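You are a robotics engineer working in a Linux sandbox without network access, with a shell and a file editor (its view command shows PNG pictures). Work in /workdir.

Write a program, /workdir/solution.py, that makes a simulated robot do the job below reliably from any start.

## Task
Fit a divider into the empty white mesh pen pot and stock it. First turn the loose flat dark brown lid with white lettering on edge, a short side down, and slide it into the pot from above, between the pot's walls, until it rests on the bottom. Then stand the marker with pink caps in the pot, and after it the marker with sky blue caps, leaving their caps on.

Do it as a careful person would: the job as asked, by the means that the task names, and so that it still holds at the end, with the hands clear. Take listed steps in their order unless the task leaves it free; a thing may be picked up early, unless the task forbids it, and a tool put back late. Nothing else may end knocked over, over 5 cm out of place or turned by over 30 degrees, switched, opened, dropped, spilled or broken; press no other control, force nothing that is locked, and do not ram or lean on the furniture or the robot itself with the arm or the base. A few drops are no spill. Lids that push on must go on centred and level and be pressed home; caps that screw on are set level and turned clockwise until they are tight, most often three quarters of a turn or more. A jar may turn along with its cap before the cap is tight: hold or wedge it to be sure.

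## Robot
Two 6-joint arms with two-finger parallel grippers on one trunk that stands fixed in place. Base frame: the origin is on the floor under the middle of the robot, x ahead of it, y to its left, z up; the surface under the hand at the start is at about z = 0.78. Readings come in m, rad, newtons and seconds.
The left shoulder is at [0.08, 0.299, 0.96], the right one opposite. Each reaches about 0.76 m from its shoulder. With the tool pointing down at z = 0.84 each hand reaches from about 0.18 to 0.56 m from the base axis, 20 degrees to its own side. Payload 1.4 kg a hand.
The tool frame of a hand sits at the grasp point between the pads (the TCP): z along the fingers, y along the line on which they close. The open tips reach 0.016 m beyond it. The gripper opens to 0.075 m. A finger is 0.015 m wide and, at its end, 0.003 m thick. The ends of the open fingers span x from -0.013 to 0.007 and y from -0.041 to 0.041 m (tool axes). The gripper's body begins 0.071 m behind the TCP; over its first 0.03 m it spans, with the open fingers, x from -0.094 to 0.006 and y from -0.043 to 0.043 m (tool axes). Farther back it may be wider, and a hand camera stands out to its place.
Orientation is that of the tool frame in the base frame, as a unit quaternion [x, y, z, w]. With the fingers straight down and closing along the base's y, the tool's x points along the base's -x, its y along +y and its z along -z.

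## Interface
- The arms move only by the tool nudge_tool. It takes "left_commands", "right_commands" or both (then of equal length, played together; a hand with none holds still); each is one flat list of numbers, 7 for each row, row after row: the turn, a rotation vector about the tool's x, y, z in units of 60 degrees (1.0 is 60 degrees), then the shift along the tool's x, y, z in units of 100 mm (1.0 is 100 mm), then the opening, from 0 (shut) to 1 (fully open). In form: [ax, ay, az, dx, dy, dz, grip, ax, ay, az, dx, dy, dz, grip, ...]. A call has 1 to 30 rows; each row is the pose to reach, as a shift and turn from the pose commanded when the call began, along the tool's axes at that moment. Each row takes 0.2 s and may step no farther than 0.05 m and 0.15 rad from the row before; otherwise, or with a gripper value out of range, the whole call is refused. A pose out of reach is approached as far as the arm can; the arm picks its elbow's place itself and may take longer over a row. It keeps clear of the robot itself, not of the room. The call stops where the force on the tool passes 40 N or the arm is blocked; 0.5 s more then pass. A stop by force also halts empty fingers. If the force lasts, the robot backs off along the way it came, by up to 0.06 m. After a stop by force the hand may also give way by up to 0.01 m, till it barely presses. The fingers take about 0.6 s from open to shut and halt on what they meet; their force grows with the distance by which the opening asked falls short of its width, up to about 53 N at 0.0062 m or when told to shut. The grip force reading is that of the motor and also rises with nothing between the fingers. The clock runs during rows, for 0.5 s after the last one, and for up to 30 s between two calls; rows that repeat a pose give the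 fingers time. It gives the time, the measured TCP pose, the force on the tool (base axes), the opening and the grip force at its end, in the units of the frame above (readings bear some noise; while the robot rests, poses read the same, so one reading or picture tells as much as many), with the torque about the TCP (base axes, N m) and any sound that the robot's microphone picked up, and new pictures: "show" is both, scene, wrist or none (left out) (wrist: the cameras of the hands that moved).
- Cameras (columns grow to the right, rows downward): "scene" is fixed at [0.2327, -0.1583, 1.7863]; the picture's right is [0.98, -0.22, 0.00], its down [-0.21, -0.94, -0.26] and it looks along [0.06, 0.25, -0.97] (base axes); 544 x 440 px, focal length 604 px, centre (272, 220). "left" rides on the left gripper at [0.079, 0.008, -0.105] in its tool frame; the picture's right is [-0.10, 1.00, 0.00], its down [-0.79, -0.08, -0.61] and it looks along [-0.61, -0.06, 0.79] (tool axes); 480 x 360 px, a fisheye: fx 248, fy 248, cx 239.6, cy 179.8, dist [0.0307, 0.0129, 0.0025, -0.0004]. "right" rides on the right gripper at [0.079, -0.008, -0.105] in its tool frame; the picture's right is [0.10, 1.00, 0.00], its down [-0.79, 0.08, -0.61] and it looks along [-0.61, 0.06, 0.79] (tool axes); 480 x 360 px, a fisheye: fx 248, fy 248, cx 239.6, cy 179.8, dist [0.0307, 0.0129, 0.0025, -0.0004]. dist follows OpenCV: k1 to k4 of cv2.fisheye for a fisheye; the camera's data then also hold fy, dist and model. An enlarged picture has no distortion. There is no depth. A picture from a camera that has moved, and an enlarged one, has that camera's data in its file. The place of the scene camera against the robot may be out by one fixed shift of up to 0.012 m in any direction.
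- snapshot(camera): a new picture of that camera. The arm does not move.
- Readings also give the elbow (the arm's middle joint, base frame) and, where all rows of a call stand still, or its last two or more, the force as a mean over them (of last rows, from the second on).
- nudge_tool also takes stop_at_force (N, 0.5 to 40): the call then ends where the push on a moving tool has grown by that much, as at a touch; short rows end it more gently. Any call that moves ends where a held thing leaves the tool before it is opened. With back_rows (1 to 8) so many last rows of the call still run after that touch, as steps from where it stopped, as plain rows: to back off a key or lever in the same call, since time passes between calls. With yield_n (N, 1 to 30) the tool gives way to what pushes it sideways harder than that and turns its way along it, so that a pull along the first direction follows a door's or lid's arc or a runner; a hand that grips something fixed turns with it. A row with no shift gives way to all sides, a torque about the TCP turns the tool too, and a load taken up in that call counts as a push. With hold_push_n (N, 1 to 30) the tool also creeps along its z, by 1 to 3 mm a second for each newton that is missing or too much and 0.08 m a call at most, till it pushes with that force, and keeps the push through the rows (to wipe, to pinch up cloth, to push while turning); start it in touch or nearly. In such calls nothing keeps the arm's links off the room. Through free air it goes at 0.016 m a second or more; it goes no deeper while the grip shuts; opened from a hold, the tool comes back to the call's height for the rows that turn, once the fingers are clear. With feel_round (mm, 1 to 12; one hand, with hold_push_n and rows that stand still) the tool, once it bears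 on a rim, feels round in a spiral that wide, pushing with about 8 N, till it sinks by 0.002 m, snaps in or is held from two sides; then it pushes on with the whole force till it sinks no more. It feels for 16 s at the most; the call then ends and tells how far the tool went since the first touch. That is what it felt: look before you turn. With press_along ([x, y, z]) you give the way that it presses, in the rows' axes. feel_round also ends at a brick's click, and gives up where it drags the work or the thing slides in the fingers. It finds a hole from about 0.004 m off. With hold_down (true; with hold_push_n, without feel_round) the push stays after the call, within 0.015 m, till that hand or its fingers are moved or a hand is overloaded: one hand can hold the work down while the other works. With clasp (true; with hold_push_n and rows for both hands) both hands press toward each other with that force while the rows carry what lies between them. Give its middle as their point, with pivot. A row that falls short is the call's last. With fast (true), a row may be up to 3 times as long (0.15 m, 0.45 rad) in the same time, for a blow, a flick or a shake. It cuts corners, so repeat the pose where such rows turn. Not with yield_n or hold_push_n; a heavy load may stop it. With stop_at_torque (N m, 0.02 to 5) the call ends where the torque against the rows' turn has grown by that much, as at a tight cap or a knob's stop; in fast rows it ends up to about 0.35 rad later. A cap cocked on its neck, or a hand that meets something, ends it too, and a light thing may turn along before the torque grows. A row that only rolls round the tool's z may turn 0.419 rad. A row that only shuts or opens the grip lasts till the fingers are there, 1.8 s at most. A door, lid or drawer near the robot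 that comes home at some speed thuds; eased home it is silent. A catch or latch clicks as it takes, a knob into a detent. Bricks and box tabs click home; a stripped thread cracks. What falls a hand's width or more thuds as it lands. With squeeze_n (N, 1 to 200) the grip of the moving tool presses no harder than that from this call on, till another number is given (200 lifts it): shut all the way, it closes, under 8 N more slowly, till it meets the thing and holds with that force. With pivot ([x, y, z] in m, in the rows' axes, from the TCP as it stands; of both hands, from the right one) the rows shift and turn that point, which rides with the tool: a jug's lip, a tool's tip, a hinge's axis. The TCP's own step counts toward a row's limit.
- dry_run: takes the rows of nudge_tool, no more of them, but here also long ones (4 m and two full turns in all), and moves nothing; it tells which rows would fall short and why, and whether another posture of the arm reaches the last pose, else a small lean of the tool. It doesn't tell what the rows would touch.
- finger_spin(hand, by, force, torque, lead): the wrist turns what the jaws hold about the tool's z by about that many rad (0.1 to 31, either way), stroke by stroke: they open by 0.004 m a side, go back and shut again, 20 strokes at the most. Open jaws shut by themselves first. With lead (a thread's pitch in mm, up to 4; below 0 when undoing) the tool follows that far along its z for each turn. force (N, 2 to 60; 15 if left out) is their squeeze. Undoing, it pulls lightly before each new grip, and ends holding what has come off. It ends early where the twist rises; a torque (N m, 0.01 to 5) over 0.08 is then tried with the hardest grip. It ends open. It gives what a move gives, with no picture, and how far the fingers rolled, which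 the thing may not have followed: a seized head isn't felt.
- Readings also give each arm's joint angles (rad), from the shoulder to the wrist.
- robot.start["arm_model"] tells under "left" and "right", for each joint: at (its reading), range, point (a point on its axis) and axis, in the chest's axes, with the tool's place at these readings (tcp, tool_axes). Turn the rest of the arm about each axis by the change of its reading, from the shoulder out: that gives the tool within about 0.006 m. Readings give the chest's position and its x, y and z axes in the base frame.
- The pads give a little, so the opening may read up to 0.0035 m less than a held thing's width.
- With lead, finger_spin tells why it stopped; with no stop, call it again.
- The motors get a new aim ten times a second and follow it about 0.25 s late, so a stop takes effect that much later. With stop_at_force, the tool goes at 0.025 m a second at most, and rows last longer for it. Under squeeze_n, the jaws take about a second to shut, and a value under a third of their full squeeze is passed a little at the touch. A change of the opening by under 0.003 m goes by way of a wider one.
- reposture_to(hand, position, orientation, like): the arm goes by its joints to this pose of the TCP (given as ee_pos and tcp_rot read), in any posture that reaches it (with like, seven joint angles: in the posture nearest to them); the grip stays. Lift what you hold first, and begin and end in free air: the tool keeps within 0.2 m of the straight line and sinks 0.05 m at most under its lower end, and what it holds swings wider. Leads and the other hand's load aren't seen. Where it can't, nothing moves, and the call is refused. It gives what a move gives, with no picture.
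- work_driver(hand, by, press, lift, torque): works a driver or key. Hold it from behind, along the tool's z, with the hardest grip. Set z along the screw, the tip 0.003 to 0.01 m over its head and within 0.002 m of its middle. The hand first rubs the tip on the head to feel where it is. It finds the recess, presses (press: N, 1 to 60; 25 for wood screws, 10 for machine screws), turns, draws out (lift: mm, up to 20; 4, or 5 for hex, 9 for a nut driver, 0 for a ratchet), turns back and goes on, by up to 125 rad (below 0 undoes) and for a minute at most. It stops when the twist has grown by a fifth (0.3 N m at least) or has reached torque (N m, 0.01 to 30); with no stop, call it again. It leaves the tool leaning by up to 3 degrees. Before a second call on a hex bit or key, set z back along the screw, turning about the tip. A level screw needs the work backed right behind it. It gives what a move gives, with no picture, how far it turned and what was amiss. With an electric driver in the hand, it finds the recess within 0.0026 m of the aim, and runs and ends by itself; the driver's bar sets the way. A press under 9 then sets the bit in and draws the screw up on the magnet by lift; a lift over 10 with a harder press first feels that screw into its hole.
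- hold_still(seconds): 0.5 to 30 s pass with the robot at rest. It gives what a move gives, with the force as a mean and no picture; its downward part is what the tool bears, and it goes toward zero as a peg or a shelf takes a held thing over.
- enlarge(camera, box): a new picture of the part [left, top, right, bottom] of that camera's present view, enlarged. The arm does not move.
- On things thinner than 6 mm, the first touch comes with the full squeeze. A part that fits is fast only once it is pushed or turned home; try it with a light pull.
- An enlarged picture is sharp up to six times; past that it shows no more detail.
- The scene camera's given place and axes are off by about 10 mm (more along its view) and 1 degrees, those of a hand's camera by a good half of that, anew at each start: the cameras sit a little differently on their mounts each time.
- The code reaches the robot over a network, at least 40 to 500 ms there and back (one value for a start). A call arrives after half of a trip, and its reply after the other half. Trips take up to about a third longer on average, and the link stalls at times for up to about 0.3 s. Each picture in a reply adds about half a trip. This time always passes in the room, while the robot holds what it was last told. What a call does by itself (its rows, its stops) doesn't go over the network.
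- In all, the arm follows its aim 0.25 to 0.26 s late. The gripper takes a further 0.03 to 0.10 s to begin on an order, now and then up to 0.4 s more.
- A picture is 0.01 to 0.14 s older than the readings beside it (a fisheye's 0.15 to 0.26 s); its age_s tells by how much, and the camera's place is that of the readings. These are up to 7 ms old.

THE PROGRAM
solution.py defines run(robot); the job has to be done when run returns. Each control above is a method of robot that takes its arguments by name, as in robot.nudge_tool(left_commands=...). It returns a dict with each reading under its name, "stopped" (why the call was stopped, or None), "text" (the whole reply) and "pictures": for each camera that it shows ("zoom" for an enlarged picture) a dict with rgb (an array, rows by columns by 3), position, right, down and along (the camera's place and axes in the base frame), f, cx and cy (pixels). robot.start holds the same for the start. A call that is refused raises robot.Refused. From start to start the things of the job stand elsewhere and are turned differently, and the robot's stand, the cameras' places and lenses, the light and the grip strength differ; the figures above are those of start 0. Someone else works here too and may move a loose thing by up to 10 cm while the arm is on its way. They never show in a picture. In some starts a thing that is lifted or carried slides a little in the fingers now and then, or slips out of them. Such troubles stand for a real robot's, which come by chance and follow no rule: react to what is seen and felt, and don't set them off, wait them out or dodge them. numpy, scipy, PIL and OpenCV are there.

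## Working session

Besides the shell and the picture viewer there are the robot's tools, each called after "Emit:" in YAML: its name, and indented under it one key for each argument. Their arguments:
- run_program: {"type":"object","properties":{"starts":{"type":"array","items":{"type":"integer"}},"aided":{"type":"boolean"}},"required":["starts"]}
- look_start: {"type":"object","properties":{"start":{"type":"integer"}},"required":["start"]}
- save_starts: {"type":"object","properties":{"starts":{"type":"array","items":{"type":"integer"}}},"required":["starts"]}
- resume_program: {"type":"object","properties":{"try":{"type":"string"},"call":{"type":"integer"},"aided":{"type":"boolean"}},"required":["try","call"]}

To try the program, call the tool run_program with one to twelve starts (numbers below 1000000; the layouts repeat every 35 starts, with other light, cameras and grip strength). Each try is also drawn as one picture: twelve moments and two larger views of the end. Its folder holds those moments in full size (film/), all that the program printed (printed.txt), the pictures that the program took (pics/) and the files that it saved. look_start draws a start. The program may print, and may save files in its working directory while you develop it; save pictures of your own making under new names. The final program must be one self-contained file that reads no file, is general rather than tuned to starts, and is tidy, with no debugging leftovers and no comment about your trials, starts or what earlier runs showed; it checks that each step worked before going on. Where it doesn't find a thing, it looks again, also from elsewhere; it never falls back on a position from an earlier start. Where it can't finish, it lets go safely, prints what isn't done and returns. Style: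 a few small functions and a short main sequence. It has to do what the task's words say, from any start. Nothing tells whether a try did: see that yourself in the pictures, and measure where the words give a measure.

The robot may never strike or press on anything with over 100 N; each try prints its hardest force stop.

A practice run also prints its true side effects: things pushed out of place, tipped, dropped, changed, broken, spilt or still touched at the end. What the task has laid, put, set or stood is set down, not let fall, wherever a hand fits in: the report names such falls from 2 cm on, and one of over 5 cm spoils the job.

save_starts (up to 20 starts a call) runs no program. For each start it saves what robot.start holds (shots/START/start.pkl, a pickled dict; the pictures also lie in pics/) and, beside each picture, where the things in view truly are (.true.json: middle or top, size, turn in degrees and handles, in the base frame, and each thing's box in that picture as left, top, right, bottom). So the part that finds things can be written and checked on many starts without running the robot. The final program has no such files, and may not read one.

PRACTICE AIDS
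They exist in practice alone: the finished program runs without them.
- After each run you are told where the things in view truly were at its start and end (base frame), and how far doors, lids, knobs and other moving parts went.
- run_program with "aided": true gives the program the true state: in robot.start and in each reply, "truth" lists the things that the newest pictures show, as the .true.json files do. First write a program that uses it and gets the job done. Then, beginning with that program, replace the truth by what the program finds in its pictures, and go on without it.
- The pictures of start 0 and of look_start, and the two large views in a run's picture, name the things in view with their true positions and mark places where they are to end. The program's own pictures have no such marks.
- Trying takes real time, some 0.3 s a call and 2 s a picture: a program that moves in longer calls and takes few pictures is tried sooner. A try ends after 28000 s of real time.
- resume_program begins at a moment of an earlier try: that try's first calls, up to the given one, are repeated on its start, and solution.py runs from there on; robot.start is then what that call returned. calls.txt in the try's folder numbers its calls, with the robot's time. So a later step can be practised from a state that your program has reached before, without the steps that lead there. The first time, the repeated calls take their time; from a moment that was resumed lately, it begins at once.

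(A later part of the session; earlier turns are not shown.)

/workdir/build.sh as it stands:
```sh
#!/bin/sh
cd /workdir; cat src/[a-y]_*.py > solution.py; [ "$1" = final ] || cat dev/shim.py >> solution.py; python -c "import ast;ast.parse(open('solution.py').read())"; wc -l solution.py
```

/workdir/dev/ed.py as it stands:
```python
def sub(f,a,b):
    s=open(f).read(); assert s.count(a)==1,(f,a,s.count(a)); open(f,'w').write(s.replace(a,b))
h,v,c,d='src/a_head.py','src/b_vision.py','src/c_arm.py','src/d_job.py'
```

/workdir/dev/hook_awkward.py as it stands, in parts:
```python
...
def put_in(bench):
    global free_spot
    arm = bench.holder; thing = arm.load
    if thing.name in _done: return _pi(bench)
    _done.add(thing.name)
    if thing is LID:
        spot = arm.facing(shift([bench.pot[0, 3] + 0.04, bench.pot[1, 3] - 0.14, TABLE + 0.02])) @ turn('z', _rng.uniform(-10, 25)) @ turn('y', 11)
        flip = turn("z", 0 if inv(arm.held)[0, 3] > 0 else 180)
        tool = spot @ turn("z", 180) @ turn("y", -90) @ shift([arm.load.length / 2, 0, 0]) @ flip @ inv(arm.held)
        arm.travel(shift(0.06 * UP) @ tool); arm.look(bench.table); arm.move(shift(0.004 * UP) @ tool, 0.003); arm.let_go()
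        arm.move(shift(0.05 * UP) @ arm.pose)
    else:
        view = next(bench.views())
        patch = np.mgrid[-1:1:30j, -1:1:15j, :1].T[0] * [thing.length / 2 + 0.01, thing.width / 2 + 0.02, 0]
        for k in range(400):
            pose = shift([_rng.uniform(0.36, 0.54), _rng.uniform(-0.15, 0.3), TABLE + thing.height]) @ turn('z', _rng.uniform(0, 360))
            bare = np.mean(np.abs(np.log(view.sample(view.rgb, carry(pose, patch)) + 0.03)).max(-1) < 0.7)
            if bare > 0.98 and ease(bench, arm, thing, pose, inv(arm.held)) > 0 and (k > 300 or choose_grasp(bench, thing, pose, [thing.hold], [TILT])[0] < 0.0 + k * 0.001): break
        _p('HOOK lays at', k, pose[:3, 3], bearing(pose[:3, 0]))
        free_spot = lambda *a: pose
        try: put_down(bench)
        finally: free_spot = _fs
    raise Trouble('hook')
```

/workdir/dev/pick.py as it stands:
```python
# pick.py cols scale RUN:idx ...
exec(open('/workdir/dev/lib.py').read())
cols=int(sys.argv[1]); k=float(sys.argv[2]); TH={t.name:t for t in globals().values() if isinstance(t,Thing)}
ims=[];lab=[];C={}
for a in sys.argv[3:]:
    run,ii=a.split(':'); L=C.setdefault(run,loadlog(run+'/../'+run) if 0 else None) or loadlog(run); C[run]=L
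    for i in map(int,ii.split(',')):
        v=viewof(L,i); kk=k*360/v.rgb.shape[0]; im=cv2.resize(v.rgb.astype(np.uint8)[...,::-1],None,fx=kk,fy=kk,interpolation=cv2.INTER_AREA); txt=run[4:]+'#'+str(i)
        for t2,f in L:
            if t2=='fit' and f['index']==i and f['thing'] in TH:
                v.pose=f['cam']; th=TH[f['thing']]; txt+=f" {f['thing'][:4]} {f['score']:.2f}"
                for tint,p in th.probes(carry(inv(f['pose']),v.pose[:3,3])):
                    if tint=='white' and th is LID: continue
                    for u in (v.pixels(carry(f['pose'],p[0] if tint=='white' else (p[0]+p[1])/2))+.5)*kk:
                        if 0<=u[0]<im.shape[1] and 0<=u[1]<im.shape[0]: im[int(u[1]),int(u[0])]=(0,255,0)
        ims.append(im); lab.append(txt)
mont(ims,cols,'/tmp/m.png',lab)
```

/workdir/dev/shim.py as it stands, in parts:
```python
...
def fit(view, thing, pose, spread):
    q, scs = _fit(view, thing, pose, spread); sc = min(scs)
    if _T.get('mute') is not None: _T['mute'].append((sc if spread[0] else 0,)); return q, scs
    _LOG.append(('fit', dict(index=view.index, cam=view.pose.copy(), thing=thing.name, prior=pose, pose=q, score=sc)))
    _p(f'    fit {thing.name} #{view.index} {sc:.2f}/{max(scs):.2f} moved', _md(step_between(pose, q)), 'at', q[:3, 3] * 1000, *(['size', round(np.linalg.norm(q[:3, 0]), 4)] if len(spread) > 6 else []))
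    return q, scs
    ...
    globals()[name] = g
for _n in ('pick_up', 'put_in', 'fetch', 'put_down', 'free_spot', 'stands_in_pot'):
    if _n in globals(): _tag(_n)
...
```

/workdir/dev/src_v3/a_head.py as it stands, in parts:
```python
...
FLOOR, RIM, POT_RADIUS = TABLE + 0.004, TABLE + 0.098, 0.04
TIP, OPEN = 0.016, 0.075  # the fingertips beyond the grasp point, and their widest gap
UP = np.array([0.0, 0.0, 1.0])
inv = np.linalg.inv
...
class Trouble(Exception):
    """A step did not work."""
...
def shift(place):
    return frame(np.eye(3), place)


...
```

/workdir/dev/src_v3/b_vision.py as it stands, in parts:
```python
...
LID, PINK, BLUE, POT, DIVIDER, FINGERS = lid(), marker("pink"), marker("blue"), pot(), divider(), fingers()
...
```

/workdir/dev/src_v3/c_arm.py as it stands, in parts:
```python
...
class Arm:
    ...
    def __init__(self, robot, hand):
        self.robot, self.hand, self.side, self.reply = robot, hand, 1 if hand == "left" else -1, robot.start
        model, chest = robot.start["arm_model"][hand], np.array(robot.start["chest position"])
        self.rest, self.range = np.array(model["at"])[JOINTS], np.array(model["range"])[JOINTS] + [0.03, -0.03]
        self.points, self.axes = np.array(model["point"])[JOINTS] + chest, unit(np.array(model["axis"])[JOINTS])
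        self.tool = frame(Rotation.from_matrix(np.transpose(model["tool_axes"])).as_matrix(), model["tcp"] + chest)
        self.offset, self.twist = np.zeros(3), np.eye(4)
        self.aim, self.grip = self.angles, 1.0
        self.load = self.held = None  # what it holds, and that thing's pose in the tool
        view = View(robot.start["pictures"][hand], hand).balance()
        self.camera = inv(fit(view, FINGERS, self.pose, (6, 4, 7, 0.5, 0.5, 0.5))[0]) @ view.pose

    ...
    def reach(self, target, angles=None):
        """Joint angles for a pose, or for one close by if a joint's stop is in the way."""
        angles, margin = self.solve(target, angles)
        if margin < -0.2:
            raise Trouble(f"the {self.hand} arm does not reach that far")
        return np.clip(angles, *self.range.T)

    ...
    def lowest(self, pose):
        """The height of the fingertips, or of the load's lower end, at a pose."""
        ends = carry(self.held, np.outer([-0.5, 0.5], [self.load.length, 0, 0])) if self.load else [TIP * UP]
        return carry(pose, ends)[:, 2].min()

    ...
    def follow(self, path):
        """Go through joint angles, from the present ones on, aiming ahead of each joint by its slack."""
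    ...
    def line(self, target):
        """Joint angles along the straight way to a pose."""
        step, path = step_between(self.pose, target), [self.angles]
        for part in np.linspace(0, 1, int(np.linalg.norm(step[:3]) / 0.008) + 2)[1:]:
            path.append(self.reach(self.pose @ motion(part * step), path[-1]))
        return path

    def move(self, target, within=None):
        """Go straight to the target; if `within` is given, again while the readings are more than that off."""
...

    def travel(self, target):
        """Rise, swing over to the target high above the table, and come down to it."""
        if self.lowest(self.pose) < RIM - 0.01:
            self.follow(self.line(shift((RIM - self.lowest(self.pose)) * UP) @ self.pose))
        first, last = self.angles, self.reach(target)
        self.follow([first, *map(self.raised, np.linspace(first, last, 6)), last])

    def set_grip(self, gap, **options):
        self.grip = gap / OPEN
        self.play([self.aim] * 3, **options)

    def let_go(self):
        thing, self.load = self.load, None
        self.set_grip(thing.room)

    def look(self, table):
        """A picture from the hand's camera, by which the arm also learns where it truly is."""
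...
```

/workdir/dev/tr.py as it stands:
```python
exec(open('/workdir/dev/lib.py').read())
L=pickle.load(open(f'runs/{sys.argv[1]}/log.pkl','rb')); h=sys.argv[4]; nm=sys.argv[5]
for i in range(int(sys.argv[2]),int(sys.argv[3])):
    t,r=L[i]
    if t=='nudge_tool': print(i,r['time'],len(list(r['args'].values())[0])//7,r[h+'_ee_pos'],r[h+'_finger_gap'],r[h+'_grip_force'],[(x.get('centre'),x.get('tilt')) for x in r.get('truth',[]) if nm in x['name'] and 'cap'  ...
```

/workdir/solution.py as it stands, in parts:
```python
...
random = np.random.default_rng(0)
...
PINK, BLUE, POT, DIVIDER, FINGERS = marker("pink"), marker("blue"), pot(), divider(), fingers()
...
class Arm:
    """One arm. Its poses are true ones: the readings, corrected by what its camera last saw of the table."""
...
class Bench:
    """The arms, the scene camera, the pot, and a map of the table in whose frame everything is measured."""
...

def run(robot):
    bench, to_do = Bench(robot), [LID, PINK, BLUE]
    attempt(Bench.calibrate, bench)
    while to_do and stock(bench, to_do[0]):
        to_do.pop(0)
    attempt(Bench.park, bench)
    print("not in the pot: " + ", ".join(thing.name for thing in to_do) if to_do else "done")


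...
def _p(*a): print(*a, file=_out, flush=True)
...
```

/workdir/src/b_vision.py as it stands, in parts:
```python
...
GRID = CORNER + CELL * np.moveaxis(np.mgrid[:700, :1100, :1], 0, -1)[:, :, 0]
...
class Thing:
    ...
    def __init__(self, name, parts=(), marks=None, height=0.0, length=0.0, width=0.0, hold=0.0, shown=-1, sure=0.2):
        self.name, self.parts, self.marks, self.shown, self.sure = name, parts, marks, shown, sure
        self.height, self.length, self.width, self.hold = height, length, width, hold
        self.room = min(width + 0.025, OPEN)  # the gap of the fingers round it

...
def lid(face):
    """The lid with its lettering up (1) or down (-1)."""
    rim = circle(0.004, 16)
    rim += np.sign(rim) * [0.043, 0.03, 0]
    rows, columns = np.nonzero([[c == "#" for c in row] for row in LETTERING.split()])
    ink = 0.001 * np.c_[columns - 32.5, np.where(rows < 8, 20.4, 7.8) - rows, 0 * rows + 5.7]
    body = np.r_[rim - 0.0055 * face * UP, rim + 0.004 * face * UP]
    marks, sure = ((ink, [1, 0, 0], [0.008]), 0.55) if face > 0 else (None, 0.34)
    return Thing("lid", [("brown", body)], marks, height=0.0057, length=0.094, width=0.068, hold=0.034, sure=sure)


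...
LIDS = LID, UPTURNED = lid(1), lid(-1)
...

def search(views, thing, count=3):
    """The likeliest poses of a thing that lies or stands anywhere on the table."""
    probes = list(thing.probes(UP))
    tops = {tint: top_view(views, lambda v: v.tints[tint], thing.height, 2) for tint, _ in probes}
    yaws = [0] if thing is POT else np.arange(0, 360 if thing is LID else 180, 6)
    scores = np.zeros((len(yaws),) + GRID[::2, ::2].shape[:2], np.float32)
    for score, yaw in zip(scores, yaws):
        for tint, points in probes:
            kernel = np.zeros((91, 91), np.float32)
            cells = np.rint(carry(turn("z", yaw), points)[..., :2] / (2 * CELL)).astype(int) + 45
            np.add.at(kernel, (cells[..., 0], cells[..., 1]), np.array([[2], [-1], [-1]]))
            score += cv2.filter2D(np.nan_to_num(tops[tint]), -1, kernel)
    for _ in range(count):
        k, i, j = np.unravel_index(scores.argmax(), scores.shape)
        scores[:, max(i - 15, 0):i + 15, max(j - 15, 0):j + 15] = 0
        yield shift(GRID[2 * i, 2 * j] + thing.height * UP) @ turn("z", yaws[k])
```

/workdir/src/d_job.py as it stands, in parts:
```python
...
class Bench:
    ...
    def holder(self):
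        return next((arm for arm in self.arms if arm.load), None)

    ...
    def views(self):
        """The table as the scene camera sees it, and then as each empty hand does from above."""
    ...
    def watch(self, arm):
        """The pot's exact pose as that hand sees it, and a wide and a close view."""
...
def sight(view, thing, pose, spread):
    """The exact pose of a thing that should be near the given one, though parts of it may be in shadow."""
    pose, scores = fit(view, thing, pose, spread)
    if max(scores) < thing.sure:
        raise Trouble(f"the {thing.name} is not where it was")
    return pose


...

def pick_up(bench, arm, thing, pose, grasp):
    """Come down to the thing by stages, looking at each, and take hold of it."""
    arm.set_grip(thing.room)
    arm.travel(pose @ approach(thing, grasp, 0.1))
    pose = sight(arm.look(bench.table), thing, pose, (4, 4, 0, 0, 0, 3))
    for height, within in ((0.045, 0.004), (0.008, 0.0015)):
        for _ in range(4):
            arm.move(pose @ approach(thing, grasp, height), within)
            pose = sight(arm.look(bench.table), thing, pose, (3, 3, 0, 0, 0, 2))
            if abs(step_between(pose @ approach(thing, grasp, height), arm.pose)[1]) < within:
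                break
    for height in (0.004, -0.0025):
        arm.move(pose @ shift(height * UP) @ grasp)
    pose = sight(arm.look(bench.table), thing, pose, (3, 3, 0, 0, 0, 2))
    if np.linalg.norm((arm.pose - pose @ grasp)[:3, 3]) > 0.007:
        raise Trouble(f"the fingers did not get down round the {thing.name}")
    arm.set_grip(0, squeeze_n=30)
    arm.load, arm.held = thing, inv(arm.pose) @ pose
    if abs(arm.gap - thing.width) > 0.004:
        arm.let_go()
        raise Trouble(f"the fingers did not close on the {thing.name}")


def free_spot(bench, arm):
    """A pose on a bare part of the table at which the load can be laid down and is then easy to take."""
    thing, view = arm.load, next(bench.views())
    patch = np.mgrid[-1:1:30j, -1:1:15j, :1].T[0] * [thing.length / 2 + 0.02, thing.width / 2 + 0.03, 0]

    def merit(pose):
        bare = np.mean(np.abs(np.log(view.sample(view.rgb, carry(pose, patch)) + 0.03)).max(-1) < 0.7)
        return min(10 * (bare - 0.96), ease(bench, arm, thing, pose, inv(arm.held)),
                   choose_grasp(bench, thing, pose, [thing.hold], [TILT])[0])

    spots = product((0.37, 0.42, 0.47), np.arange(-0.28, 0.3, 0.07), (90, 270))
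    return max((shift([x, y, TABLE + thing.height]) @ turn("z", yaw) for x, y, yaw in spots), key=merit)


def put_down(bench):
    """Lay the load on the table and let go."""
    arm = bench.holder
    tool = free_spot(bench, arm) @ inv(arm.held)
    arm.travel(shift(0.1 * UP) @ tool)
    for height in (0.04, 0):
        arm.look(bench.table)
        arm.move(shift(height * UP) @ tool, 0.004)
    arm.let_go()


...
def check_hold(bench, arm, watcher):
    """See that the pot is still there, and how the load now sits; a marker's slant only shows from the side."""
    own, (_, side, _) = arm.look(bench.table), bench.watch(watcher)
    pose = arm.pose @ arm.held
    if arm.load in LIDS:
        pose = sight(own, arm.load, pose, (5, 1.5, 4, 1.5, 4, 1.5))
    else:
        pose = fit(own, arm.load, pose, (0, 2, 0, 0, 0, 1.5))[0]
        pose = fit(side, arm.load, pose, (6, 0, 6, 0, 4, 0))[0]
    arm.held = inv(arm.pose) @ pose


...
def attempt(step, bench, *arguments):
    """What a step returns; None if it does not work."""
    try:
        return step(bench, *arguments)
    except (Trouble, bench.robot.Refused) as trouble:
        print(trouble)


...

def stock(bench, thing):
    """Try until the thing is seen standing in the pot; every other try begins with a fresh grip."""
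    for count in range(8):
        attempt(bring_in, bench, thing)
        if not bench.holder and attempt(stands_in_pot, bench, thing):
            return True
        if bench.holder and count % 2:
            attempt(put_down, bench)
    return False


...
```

```bash
cd /workdir; cat > dev/scores.py <<'E'
import pickle,glob,sys,collections,numpy as np,re
np.set_printoptions(precision=2,suppress=True,linewidth=200)
S=collections.defaultdict(list)
for run in sorted(sum([glob.glob(f'runs/{a}*_start*') for a in sys.argv[1:]],[])):
    try: lines=open(run+'/dbg.txt').read().splitlines()
    except Exception: continue
    looks={}; phase='init'
    for l in lines:
        if l.startswith('== ') and 'TROUBLE' not in l: phase=l.split()[1]
        m=re.match(r'  look #(\d+) call \d+ (\w+).* gap ([\d.]+)',l)
        if m: looks[m[1]]='own' if float(m[3])<0.02 or 0.06<float(m[3])<0.072 else 'empty'
        m=re.match(r'    fit (lid|pink marker|blue marker|pot) #(\d+) ([\d.]+)/([\d.]+)',l)
        if m: S[m[1].split()[-1],phase if m[2] in looks else 'zoom',looks.get(m[2],'')].append((float(m[4]) if m[2] in looks else float(m[3]),run[5:]+'#'+m[2]))
for k,v in sorted(S.items()):
    v.sort(); print(k,len(v),'median',v[len(v)//2][0],v[:4] , 'next',[x[0] for x in v[4:14]])
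E
python dev/scores.py 020 021 024
```

```text
('lid', 'pick_up', 'empty') 78 median 0.85 [(0.21, '021_start27#468'), (0.22, '021_start27#152'), (0.22, '021_start27#231'), (0.22, '021_start27#310')] next [0.22, 0.22, 0.22, 0.24, 0.24, 0.24, 0.24, 0.25, 0.25, 0.25]
('lid', 'put_in', 'own') 19 median 0.91 [(0.33, '024_start30#70'), (0.87, '024_start31#71'), (0.87, '024_start31#80'), (0.89, '024_start32#74')] next [0.89, 0.89, 0.9, 0.9, 0.9, 0.91, 0.91, 0.91, 0.91, 0.91]
('lid', 'zoom', '') 317 median 0.3 [(0.0, '021_start27#179'), (0.01, '021_start27#111'), (0.01, '021_start27#190'), (0.01, '021_start27#269')] next [0.01, 0.02, 0.02, 0.02, 0.02, 0.02, 0.02, 0.02, 0.02, 0.02]
('marker', 'pick_up', 'empty') 64 median 0.76 [(0.67, '024_start32#163'), (0.68, '024_start32#168'), (0.69, '024_start31#151'), (0.69, '024_start47#331')] next [0.69, 0.69, 0.7, 0.7, 0.71, 0.72, 0.72, 0.72, 0.73, 0.73]
('marker', 'put_in', 'empty') 34 median 0.41 [(0.27, '024_start32#324'), (0.28, '024_start29#191'), (0.3, '024_start32#203'), (0.3, '024_start34#195')] next [0.31, 0.32, 0.33, 0.34, 0.34, 0.36, 0.38, 0.39, 0.39, 0.4]
('marker', 'put_in', 'own') 34 median 0.5 [(0.33, '024_start31#325'), (0.33, '024_start32#334'), (0.36, '024_start32#201'), (0.37, '024_start32#322')] next [0.38, 0.41, 0.42, 0.43, 0.45, 0.45, 0.46, 0.49, 0.49, 0.49]
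('marker', 'zoom', '') 19 median 0.67 [(0.0, '024_start32#274'), (0.0, '024_start34#266'), (0.0, '024_start34#268'), (0.5, '024_start32#276')] next [0.55, 0.63, 0.65, 0.65, 0.66, 0.67, 0.68, 0.69, 0.73, 0.73]
('pot', 'zoom', '') 250 median 0.47 [(0.24, '021_start25#83'), (0.26, '021_start25#162'), (0.26, '021_start25#399'), (0.26, '021_start25#478')] next [0.26, 0.26, 0.26, 0.26, 0.27, 0.27, 0.27, 0.27, 0.27, 0.28]
```

```bash
cd /workdir; python - <<'E'
import glob,re
a=[];b=[]
for run in sorted(glob.glob('runs/01[2-9]*_start*')+glob.glob('runs/02*_start*')):
    try: lines=open(run+'/dbg.txt').read().splitlines()
    except Exception: continue
    looks=set()
    for l in lines:
        m=re.match(r'  look #(\d+)',l)
        if m: looks.add(m[1])
        m=re.match(r'    fit lid #(\d+) ([\d.]+).* at \[(.*?)\]',l)
        if m and float(m[2])>0.4: (b if m[1] in looks else a).append((float(m[2]),run[5:]+'#'+m[1],m[3].split()[:2]))
for x in (a,b):
    x.sort(); seen=set(); print(len(x),[y for y in x if not (y[1].split('#')[0] in seen or seen.add(y[1].split('#')[0]))][:12])
E
grep -n "fit blue marker #2[67]" runs/024_start34/dbg.txt runs/024_start32/dbg.txt | cut -c1-170; python dev/pick.py 3 0.9 024_start34:266,268,270
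```

```text
223 [(0.41, '021_start25#173', ['644.5', '198.7']), (0.41, '022_start25#94', ['644.5', '198.6']), (0.42, '012_start8#101', ['370.9', '65.4']), (0.46, '021_start26#171', ['328.7', '141.8']), (0.46, '022_start26#102', ['328.8', '141.4']), (0.53, '021_start27#289', ['404.5', '-152.6']), (0.53, '022_start28#125', ['467.8', '-191.1']), (0.64, '024_start30#112', ['798.7', '347.2']), (0.83, '024_start63#16', ['387.1', '-143.6']), (0.85, '013_start14#14', ['459.2', '-203.5']), (0.85, '014_start14#16', ['459.2', '-203.5']), (0.86, '024_start60#17', ['424.1', '-201.8'])]
247 [(0.43, '022_start26#137', ['384.3', '-161.6']), (0.47, '022_start25#207', ['366.7', '-213.7']), (0.49, '022_start28#132', ['470.1', '-192.8']), (0.74, '013_start13#68', ['298.4', '-224.4']), (0.78, '013_start17#37', ['360.4', '-198.9']), (0.79, '024_start32#33', ['437.6', '-122.5']), (0.8, '012_start8#27', ['377.2', '-110.9']), (0.8, '013_start8#27', ['377.2', '-110.8']), (0.81, '014_start18#30', ['435.9', '-208.7']), (0.81, '014_start20#30', ['446.8', '-191.4']), (0.81, '014_start21#30', ['361.9', '-146.5']), (0.81, '021_start26#32', ['363.9', '-169.1'])]
runs/024_start34/dbg.txt:144:    fit blue marker #266 0.00/0.54 moved [ 0.5 -1.   0.   0.   0.   1.5] at [656.2 299.1 786.7]
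runs/024_start34/dbg.txt:145:    fit blue marker #268 0.00/0.78 moved [-0.5  0.6  0.   0.   0.   1.9] at [631.3  29.8 786.7]
runs/024_start34/dbg.txt:146:    fit blue marker #270 0.55/0.65 moved [0.7 0.2 0.  0.  0.  0.4] at [455.8 230.7 786.7]
runs/024_start34/dbg.txt:149:    fit blue marker #277 0.71/0.72 moved [-1.4 -0.2  0.   0.   0.   0.1] at [456.  229.3 786.7]
runs/024_start32/dbg.txt:151:    fit blue marker #274 0.00/0.79 moved [-2.9 -0.2  0.   0.   0.   0.3] at [671.   -8.7 786.7]
runs/024_start32/dbg.txt:152:    fit blue marker #276 0.50/0.66 moved [-0.8 -0.7  0.   0.   0.  -0.7] at [500.7 195.2 786.7]
```

View /tmp/m.png

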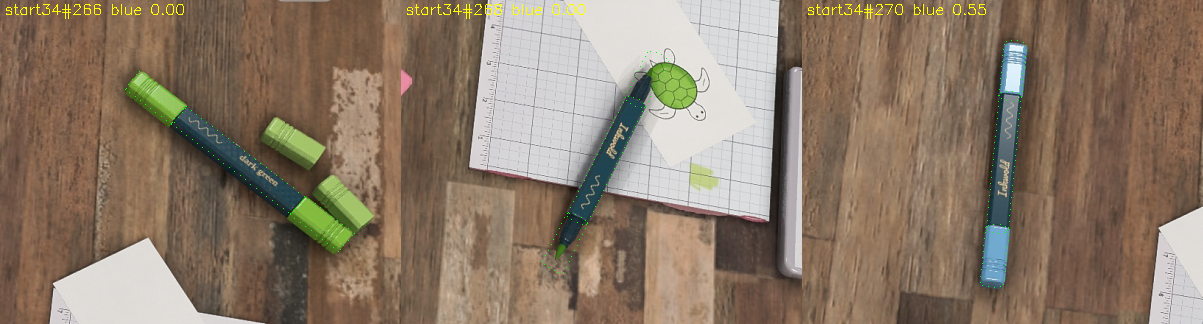

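```bash
cd /workdir; cp -r src dev/src_v4; python - <<'E'
exec(open('dev/ed.py').read())
sub(v,'''def search(views, thing, count=3):
    """The likeliest poses of a thing that lies or stands anywhere on the table."""''','''def search(views, thing, count=5):
    """The likeliest poses of a thing that lies or stands on the table, no farther ahead than the arms reach."""''')
sub(v,'''    for _ in range(count):
        k, i, j''','''    scores[:, GRID[::2, 0, 0] > 0.68] = 0
    for _ in range(count):
        k, i, j''')
sub(v,"((ink, [1, 0, 0], [0.008]), 0.55)","((ink, [1, 0, 0], [0.008]), 0.6)")
sub(c,"""        self.load = self.held = None  # what it holds, and that thing's pose in the tool""","""        self.load = self.held = self.source = None  # what it holds, that thing's pose in the tool, and where it lay""")
sub(c,'''        thing, self.load = self.load, None
        self.set_grip(thing.room)''','''        self.load = None
        self.set_grip(min(self.gap + ROOM, OPEN))''')
sub(v,"min(width + 0.025, OPEN)  # the gap of the fingers round it","min(width + ROOM, OPEN)  # the gap of the fingers round it")
sub(h,"TIP, OPEN = 0.016, 0.075  # the fingertips beyond the grasp point, and their widest gap","TIP, OPEN, ROOM = 0.016, 0.075, 0.025  # fingers: tips beyond the grasp point, widest gap, play round a thing")
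sub(d,'''def pick_up(bench, arm, thing, pose, grasp):
    """Come down to the thing by stages, looking at each, and take hold of it."""''','''def check_load(bench):
    """See that the load still sits in the fingers as it did, and note how far it has slid; returns its pose."""
    arm = bench.holder
    view, spread = arm.look(bench.table), (5, 1.5, 4, 1.5, 4, 1.5) if arm.load in LIDS else (0, 2, 0, 0, 0, 1.5)
    arm.held = inv(arm.pose) @ sight(view, arm.load, arm.pose @ arm.held, spread)
    return True


def pick_up(bench, arm, thing, pose, grasp):
    """Come down to the thing by stages, looking at each, take hold of it and lift it."""''')
sub(d,"; returns its pose.",".")
sub(d,'''    arm.load, arm.held = thing, inv(arm.pose) @ pose
''','''    arm.load, arm.held, arm.source = thing, inv(arm.pose) @ pose, pose
''')
sub(d,'''        raise Trouble(f"the fingers did not close on the {thing.name}")
''','''        raise Trouble(f"the fingers did not close on the {thing.name}")
    arm.rise()
    check_load(bench)
''')
sub(c,'''    def travel(self, target):
        """Rise, swing over to the target high above the table, and come down to it."""
        if self.lowest(self.pose) < RIM - 0.01:
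            self.follow(self.line(shift((RIM - self.lowest(self.pose)) * UP) @ self.pose))
''','''    def rise(self):
        """Go straight up until the hand and its load are as high as the pot's rim."""
        if self.lowest(self.pose) < RIM - 0.01:
            self.follow(self.line(shift((RIM - self.lowest(self.pose)) * UP) @ self.pose))

    def travel(self, target):
        """Rise, swing over to the target high above the table, and come down to it."""
        self.rise()
''')
sub(d,'''def free_spot(bench, arm):
    """A pose on a bare part of the table at which the load can be laid down and is then easy to take."""
    thing, view = arm.load, next(bench.views())
''','''def free_spot(bench):
    """A pose on a bare part of the table at which the load can be laid down and is then easy to take."""
    arm, thing, view = bench.holder, bench.holder.load, next(bench.views())
''')
sub(d,'''def put_down(bench):
    """Lay the load on the table and let go."""
    arm = bench.holder
    tool = free_spot(bench, arm) @ inv(arm.held)
    arm.travel(shift(0.1 * UP) @ tool)
    for height in (0.04, 0):
        arm.look(bench.table)
        arm.move(shift(height * UP) @ tool, 0.004)
    arm.let_go()
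''','''def put_down(bench, spot):
    """Lay the load on the table and let go."""
    arm = bench.holder
    tool = spot @ inv(arm.held)
    if np.linalg.norm((arm.pose - tool)[:2, 3]) > 0.03:
        arm.travel(shift(0.1 * UP) @ tool)
        arm.look(bench.table)
    arm.move(shift(0.04 * UP) @ tool, 0.004)
    arm.look(bench.table)
    try:
        arm.move(tool, 0.004)
    finally:
        arm.let_go()
''')
sub(d,'''        pick_up(bench, arm, thing, pose, grasp)
        put_down(bench)''','''        pick_up(bench, arm, thing, pose, grasp)
        put_down(bench, free_spot(bench))''')
sub(d,'''    own, (_, side, _) = arm.look(bench.table), bench.watch(watcher)
    pose = arm.pose @ arm.held
    if arm.load in LIDS:
        pose = sight(own, arm.load, pose, (5, 1.5, 4, 1.5, 4, 1.5))
    else:
        pose = fit(own, arm.load, pose, (0, 2, 0, 0, 0, 1.5))[0]
        pose = fit(side, arm.load, pose, (6, 0, 6, 0, 4, 0))[0]
    arm.held = inv(arm.pose) @ pose
''','''    check_load(bench)
    _, side, _ = bench.watch(watcher)
    if arm.load not in LIDS:
        arm.held = inv(arm.pose) @ fit(side, arm.load, arm.pose @ arm.held, (6, 0, 6, 0, 4, 0))[0]
''')
sub(d,'''def stock(bench, thing):
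    """Try until the thing is seen standing in the pot; every other try begins with a fresh grip."""
    for count in range(8):
        attempt(bring_in, bench, thing)
        if not bench.holder and attempt(stands_in_pot, bench, thing):
            return True
        if bench.holder and count % 2:
            attempt(put_down, bench)
    return False
''','''def recover(bench, afresh):
    """Put a load that sits badly straight back; lay any other down only if a fresh grip is wanted."""
    if not attempt(check_load, bench):
        put_down(bench, bench.holder.source)
    elif afresh:
        put_down(bench, free_spot(bench))


def stock(bench, thing):
    """Try until the thing is seen standing in the pot; every other try begins with a fresh grip."""
    for count in range(8):
        attempt(bring_in, bench, thing)
        if bench.holder:
            attempt(recover, bench, count % 2)
        elif attempt(stands_in_pot, bench, thing):
            return True
    return False
''')
E
sed -i "s/for _n in ('pick_up', 'put_in', 'fetch', 'put_down', 'free_spot', 'stands_in_pot'):/for _n in ('pick_up', 'put_in', 'fetch', 'put_down', 'free_spot', 'stands_in_pot', 'recover'):/" dev/shim.py
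sed -i 's/try: put_down(bench)/try: put_down(bench, pose)/' dev/hook_awkward.py
./build.sh; awk 'length>120' src/*.py
```

```text
924 solution.py
```

```bash
cd /workdir; python - <<'E'
exec(open('dev/ed.py').read())
sub(d,'''def run(robot):
    bench, to_do = Bench(robot), [LID, PINK, BLUE]
    attempt(Bench.calibrate, bench)
    while to_do and stock(bench, to_do[0]):
        to_do.pop(0)
''','''def run(robot):
    bench, to_do = Bench(robot), [LID, PINK, BLUE]
    attempt(Bench.calibrate, bench)
    while to_do and stock(bench, to_do[0]):
        to_do.pop(0)
    if bench.holder:
        attempt(put_down, bench, bench.holder.source)
''')
E
cat > dev/hook_weak.py <<'E'

# ---- practice only: the first grip on the lid is weak, so that it swings in the fingers; stops after the lid
_sg = Arm.set_grip; _weak = [True]
def _wgrip(s, gap, **k):
    if k and _weak:
        _weak.pop(); k['squeeze_n'] = {30: 1.5, 31: 2.5, 32: 4}.get(_START[0], 2); _p('HOOK weak', k)
    _sg(s, gap, **k)
Arm.set_grip = _wgrip
_START = [[30, 31, 32][np.random.default_rng().integers(3)]]
_stock = stock
def stock(bench, thing): return thing is LID and _stock(bench, thing)
E
./build.sh; cat dev/hook_weak.py >> solution.py
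```

```text
926 solution.py
```

Emit:
run_program:
  starts: [30,31,32]
  aided: true

```text
start 30: the program ran to its end; ended at 349 s after 114 calls; force stops 0; side effects: none; picture: runs/025_start30/film.png
truly, at the start (base frame, m): brown ink pad lid middle [0.4, -0.15, 0.786], turned -90.0 degrees; pen pot top [0.424, -0.011, 0.784], turned 38.0 degrees; pink marker middle [0.37, 0.165, 0.787], turned 0.0 degrees; sky blue marker middle [0.46, 0.185, 0.787], turned 0.0 degrees; pink brush tip cap middle [0.37, 0.212, 0.787], turned 0.0 degrees; pink fine tip cap middle [0.37, 0.088, 0.787], turned 180.0 degrees; pen pot middle [0.424, -0.011, 0.829], turned 38.0 degrees; sky blue fine tip cap middle [0.46, 0.108, 0.787], turned 180.0 degrees; sky blue brush tip cap middle [0.46, 0.232, 0.787], turned 0.0 degrees; dotted embossing plate middle [0.575, -0.525, 0.783], turned -88.0 degrees; green card strip middle [0.59, -0.36, 0.78]; dark green fine tip cap middle [0.609, 0.272, 0.787], turned 54.0 degrees; turtle card strip middle [0.642, 0.075, 0.784]; white card panel middle [0.598, -0.245, 0.78]; grid paper pad middle [0.646, 0.042, 0.782], turned -92.0 degrees; dark green marker middle [0.671, 0.228, 0.787], turned -126.0 degrees
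truly, at the end (base frame, m): brown ink pad lid middle [0.428, -0.01, 0.831], turned -142.0 degrees; pen pot top [0.426, -0.011, 0.784], turned 37.0 degrees; pink marker middle [0.37, 0.165, 0.787], turned 0.0 degrees; sky blue marker middle [0.46, 0.185, 0.787], turned 0.0 degrees; pencil middle [0.35, 0.65, 0.784], turned -90.0 degrees; pencil middle [0.4, 0.65, 0.784], turned -90.0 degrees; pink brush tip cap middle [0.37, 0.212, 0.787], turned 0.0 degrees; sky blue brush tip cap middle [0.46, 0.232, 0.787], turned 0.0 degrees; stamp scrubber middle [0.575, 0.49, 0.786], turned -88.0 degrees; dotted embossing plate middle [0.575, -0.525, 0.783], turned -88.0 degrees; green card strip middle [0.59, -0.36, 0.78]; white card panel middle [0.598, -0.245, 0.78]
truly, parts that move: spray button slides from 0 (shut) to 6 (open) mm: -0 at the start, -0 to -0 on the way, -0 at the end; square punch ram slides from 0 (shut) to 8 (open) mm: -0 at the start, -0 to -0 on the way, -0 at the end
the lid slipped out of the fingers
the lid is not to be seen in the pot
not in the pot: pink marker, blue marker

start 31: the program ran to its end; ended at 243 s after 82 calls; force stops 0; side effects: none; picture: runs/025_start31/film.png
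truly, at the start (base frame, m): brown ink pad lid middle [0.4, -0.15, 0.786], turned -90.0 degrees; pen pot top [0.416, -0.019, 0.784], turned 106.0 degrees; pink marker middle [0.37, 0.165, 0.787], turned 0.0 degrees; sky blue marker middle [0.46, 0.185, 0.787], turned 0.0 degrees; pen pot middle [0.416, -0.019, 0.829], turned 106.0 degrees; pink brush tip cap middle [0.37, 0.212, 0.787], turned 0.0 degrees; pink fine tip cap middle [0.37, 0.088, 0.787], turned 180.0 degrees; sky blue fine tip cap middle [0.46, 0.108, 0.787], turned 180.0 degrees; sky blue brush tip cap middle [0.46, 0.232, 0.787], turned 0.0 degrees; white card panel middle [0.598, -0.245, 0.78]; light green marker middle [0.626, -0.046, 0.79], turned 157.0 degrees; dark green fine tip cap middle [0.609, 0.272, 0.787], turned 54.0 degrees; grid paper pad middle [0.646, 0.042, 0.782], turned -92.0 degrees; green card strip middle [0.59, -0.36, 0.78]; turtle card strip middle [0.642, 0.075, 0.784]; dark green marker middle [0.671, 0.228, 0.787], turned -126.0 degrees
truly, at the end (base frame, m): brown ink pad lid middle [0.417, -0.019, 0.831], turned -149.0 degrees; pen pot top [0.417, -0.018, 0.784], turned 106.0 degrees; pink marker middle [0.37, 0.165, 0.787], turned 0.0 degrees; sky blue marker middle [0.46, 0.185, 0.787], turned 0.0 degrees; pencil middle [0.35, 0.65, 0.784], turned -90.0 degrees; pink brush tip cap middle [0.37, 0.212, 0.787], turned 0.0 degrees; pencil middle [0.4, 0.65, 0.784], turned -90.0 degrees; sky blue brush tip cap middle [0.46, 0.232, 0.787], turned 0.0 degrees; stamp scrubber middle [0.575, 0.49, 0.786], turned -88.0 degrees; dotted embossing plate middle [0.575, -0.525, 0.783], turned -88.0 degrees; green card strip middle [0.59, -0.36, 0.78]
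truly, parts that move: spray button slides from 0 (shut) to 6 (open) mm: -0 at the start, -0 to -0 on the way, -0 at the end; square punch ram slides from 0 (shut) to 8 (open) mm: -0 at the start, -0 to -0 on the way, -0 at the end
not in the pot: pink marker, blue marker

start 32: the program ran to its end; ended at 316 s after 112 calls; force stops 0; side effects: none; picture: runs/025_start32/film.png
truly, at the start (base frame, m): brown ink pad lid middle [0.45, -0.1, 0.786], turned -90.0 degrees; pen pot top [0.481, 0.041, 0.784], turned 36.0 degrees; pink marker middle [0.42, 0.215, 0.787], turned 0.0 degrees; sky blue marker middle [0.51, 0.235, 0.787], turned 0.0 degrees; pink fine tip cap middle [0.42, 0.138, 0.787], turned 180.0 degrees; pink brush tip cap middle [0.42, 0.262, 0.787], turned 0.0 degrees; pen pot middle [0.481, 0.041, 0.829], turned 36.0 degrees; sky blue fine tip cap middle [0.51, 0.158, 0.787], turned 180.0 degrees; sky blue brush tip cap middle [0.51, 0.282, 0.787], turned 0.0 degrees; dotted embossing plate middle [0.625, -0.475, 0.783], turned -88.0 degrees; green card strip middle [0.64, -0.31, 0.78]
truly, at the end (base frame, m): brown ink pad lid middle [0.488, 0.043, 0.831], turned -146.0 degrees; pen pot top [0.488, 0.041, 0.784], turned 36.0 degrees; pink marker middle [0.42, 0.215, 0.787], turned 0.0 degrees; sky blue marker middle [0.51, 0.235, 0.787], turned 0.0 degrees; pencil middle [0.4, 0.7, 0.784], turned -90.0 degrees; pink brush tip cap middle [0.42, 0.262, 0.787], turned 0.0 degrees; pencil middle [0.45, 0.7, 0.784], turned -90.0 degrees; sky blue brush tip cap middle [0.51, 0.282, 0.787], turned 0.0 degrees; spray button middle [0.63, 0.675, 0.892], slid to -0.0 (shut 0.0, open 0.006); dotted embossing plate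 middle [0.625, -0.475, 0.783], turned -88.0 degrees; stamp scrubber middle [0.625, 0.54, 0.786], turned -88.0 degrees
truly, parts that move: square punch ram slides from 0 (shut) to 8 (open) mm: -0 at the start, -0 to -0 on the way, -0 at the end; spray button slides from 0 (shut) to 6 (open) mm: -0 at the start, -0 to -0 on the way, -0 at the end
the lid slipped out of the fingers
the lid is not to be seen in the pot
not in the pot: pink marker, blue marker
```

```bash
cd /workdir; for s in 30 31 32; do echo "--- $s"; sed 's/ \+/ /g; s/\[ /[/g' runs/025_start$s/dbg.txt | grep -A7 HOOK | cut -c1-150; done
```

```text
--- 30
HOOK weak {'squeeze_n': 4}
 LAG right [2.4 1.7 1. -2.4 2.1 1.3]
 !! 32 stopped in row 14 (right hand): the held thing left the tool; the commanded pose is now the measured one
== TROUBLE in pick_up the lid slipped out of the fingers
== TROUBLE in fetch the lid slipped out of the fingers
== stands_in_pot lid call 32
 fit pot #64 0.50/0.50 moved [-0.8 -0.1 0. 0. 0. 0. ] at [403.2 -20.1 878. ]
 look #69 call 40 right True [453] corr [-6.1 -5.9 -9.3] [-2.6 3.2 -2. ] tcp [300.9 -106. 1004.2] gap 0.0748
--- 31
HOOK weak {'squeeze_n': 2.5}
 LAG right [1.9 2.2 -0.6 -2.6 1.7 1. ]
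 LAG right [0.1 -0.9 -2.1 3. -0. 0.2]
 look #58 call 33 right True [100, 100, 100, 100, 100] corr [0.1 0.1 -1.7] [0. -0.1 -0. ] tcp [401.4 -192.3 887.9] gap 0.0677
 TRUE brown ink pad lid [0.397, -0.149, 0.874] yaw -91.0 tilt 0 [0.868, 0.88]
 fit lid #58 0.88/0.88 moved [-1. -1.8 0.3 0.1 -0.5 -0.7] at [401.6 -145.5 873.9]
== put_in call 33
 look #64 call 36 right True [273] corr [-1.5 -5.9 -7.7] [-6.8 1.6 -1. ] tcp [396.5 -197.3 1004. ] gap 0.0677
--- 32
HOOK weak {'squeeze_n': 1.5}
 LAG right [2.2 2.2 -1.3 -0.7 2.2 0.5]
 !! 33 stopped in row 10 (right hand): the held thing left the tool; the commanded pose is now the measured one
== TROUBLE in pick_up the lid slipped out of the fingers
== TROUBLE in fetch the lid slipped out of the fingers
== stands_in_pot lid call 33
 fit pot #68 0.46/0.46 moved [-0.4 0.3 0. 0. 0. 0. ] at [471.6 18.3 878. ]
 look #73 call 42 right True [415] corr [0.8 3.7 0.3] [2.5 1.3 -0.3] tcp [374.9 -55.4 1011.2] gap 0.075
```

```bash
cd /workdir; ./build.sh
```

```text
926 solution.py
```

Emit:
run_program:
  starts: [30]
  aided: true

```text
start 30: the program ran to its end; ended at 629 s after 210 calls; force stops 0; side effects: none; picture: runs/026_start30/film.png
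truly, at the start (base frame, m): brown ink pad lid middle [0.4, -0.15, 0.786], turned -90.0 degrees; pen pot top [0.424, -0.011, 0.784], turned 38.0 degrees; pink marker middle [0.37, 0.165, 0.787], turned 0.0 degrees; sky blue marker middle [0.46, 0.185, 0.787], turned 0.0 degrees; pink brush tip cap middle [0.37, 0.212, 0.787], turned 0.0 degrees; pink fine tip cap middle [0.37, 0.088, 0.787], turned 180.0 degrees; pen pot middle [0.424, -0.011, 0.829], turned 38.0 degrees; sky blue fine tip cap middle [0.46, 0.108, 0.787], turned 180.0 degrees; sky blue brush tip cap middle [0.46, 0.232, 0.787], turned 0.0 degrees; dotted embossing plate middle [0.575, -0.525, 0.783], turned -88.0 degrees; green card strip middle [0.59, -0.36, 0.78]; dark green fine tip cap middle [0.609, 0.272, 0.787], turned 54.0 degrees; turtle card strip middle [0.642, 0.075, 0.784]; white card panel middle [0.598, -0.245, 0.78]; grid paper pad middle [0.646, 0.042, 0.782], turned -92.0 degrees; dark green marker middle [0.671, 0.228, 0.787], turned -126.0 degrees
truly, at the end (base frame, m): brown ink pad lid middle [0.424, -0.012, 0.831], turned -140.0 degrees; pen pot top [0.426, -0.01, 0.784], turned 37.0 degrees; pink marker middle [0.45, -0.023, 0.872], turned -134.0 degrees; sky blue marker middle [0.427, -0.038, 0.876], turned -133.0 degrees; pencil middle [0.35, 0.65, 0.784], turned -90.0 degrees; pencil middle [0.4, 0.65, 0.784], turned -90.0 degrees; stamp scrubber middle [0.575, 0.49, 0.786], turned -88.0 degrees; dotted embossing plate middle [0.575, -0.525, 0.783], turned -88.0 degrees; green card strip middle [0.59, -0.36, 0.78]; sky blue brush tip cap middle [0.438, -0.046, 0.921], turned -133.0 degrees; pink brush tip cap middle [0.457, -0.043, 0.914], turned -134.0 degrees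; white card panel middle [0.598, -0.245, 0.78]
truly, parts that move: spray button slides from 0 (shut) to 6 (open) mm: -0 at the start, -0 to -0 on the way, -0 at the end; square punch ram slides from 0 (shut) to 8 (open) mm: -0 at the start, -0 to -0 on the way, -0 at the end
done
```

```bash
cd /workdir; sed 's/ \+/ /g; s/\[ /[/g' runs/026_start30/dbg.txt | sed -n '26,48p' | cut -c1-140; python dev/tr.py 2>&1 | tail -1; sed -n '30,34p' runs/024_start30/calls.txt | cut -c1-150
```

```text
 look #50 call 29 right True [83, 83, 83, 83, 83] corr [-0.2 -1.4 -0.8] [0.2 -0.3 0.1] tcp [375.6 -201.9 799.5] gap 0.075
 fit lid #50 0.88/0.88 moved [-0.1 -0. 0. 0. 0. 0.1] at [377.1 -158. 785.7]
 LAG right [0. -0.8 -2.3 2.8 -0.5 -0.9]
 look #57 call 32 right True [158] corr [0.3 0.8 -1.3] [0.2 -0.1 -0. ] tcp [376.7 -201.2 887.8] gap 0.0676
 TRUE brown ink pad lid [0.4, -0.149, 0.874] yaw -90.0 tilt 0 [0.868, 0.88]
 fit lid #57 0.88/0.88 moved [-0.3 1. 0.5 -0.1 -1.3 -0.1] at [377.7 -157.4 874.3]
== put_in call 32
 look #63 call 35 right True [329] corr [-8.5 -2.1 -6.2] [-4.3 2.4 -0.9] tcp [375.5 -198.3 1003.3] gap 0.0676
 TRUE brown ink pad lid [0.388, -0.195, 0.959] yaw 38.0 tilt 59 [0.914, 1.003]
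 fit pot #65 0.29/0.29 moved [-0.6 3.2 0. 0. 0. 0. ] at [402.5 -16.9 878. ]
 look #73 call 41 right True [0, 218] corr [5.7 -1.5 -13.5] [1.4 1.3 -1.9] tcp [398.9 -30.3 1005.3] gap 0.0672
 TRUE brown ink pad lid [0.43, -0.016, 0.956] yaw 90.0 tilt 88 [0.908, 1.005]
 fit lid #73 0.91/0.91 moved [-5.4 0.3 0. -0.2 -0.5 -0.5] at [408.6 -24.3 955.6]
 look #76 call 42 left True [254] corr [7.8 13.9 -1.4] [0.5 3.2 0.7] tcp [331.6 167. 1012. ] gap 0.0751
 fit pot #78 0.56/0.56 moved [0.6 0.5 0. 0. 0. 0. ] at [403.7 -19.5 878. ]
 move right t=129.5 calls 1 left [-0.6 -0.3 -1.2] [0. 0.3 -0.1] F [-1.6, -1.1, 1.1]
 look #82 call 45 right True [223] corr [-3. 0.1 4.2] [0.6 -0.2 0.9] tcp [400.7 -40.3 993.5] gap 0.0672
 TRUE brown ink pad lid [0.426, -0.015, 0.944] yaw -43.0 tilt 88 [0.891, 0.997]
 fit lid #82 0.91/0.91 moved [0. 0. 0.1 -0.1 -0.3 -0.1] at [403. -24.7 945. ]
 look #85 call 46 left True [241] corr [-0.2 -0.3 -0.1] [0. 0. 0.] tcp [331.4 166.7 1011.9] gap 0.0751
 fit pot #87 0.50/0.50 moved [0.4 0.7 0. 0. 0. 0. ] at [403.5 -19.3 878. ]
 move right t=138.9 calls 1 left [-0.7 -0.8 -1.9] [0.1 0.2 0. ] F [-3.6, -1.9, -1.5]
 look #91 call 49 right True [220] corr [-0.2 -0.2 -0.1] [-0.1 -0.1 0.1] tcp [403.7 -40.9 988.6] gap 0.0672
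IndexError: list index out of range
30 68.5 s nudge_tool
31 72.7 s nudge_tool
32 79.6 s nudge_tool
33 85.0 s nudge_tool
34 85.3 s snapshot
```

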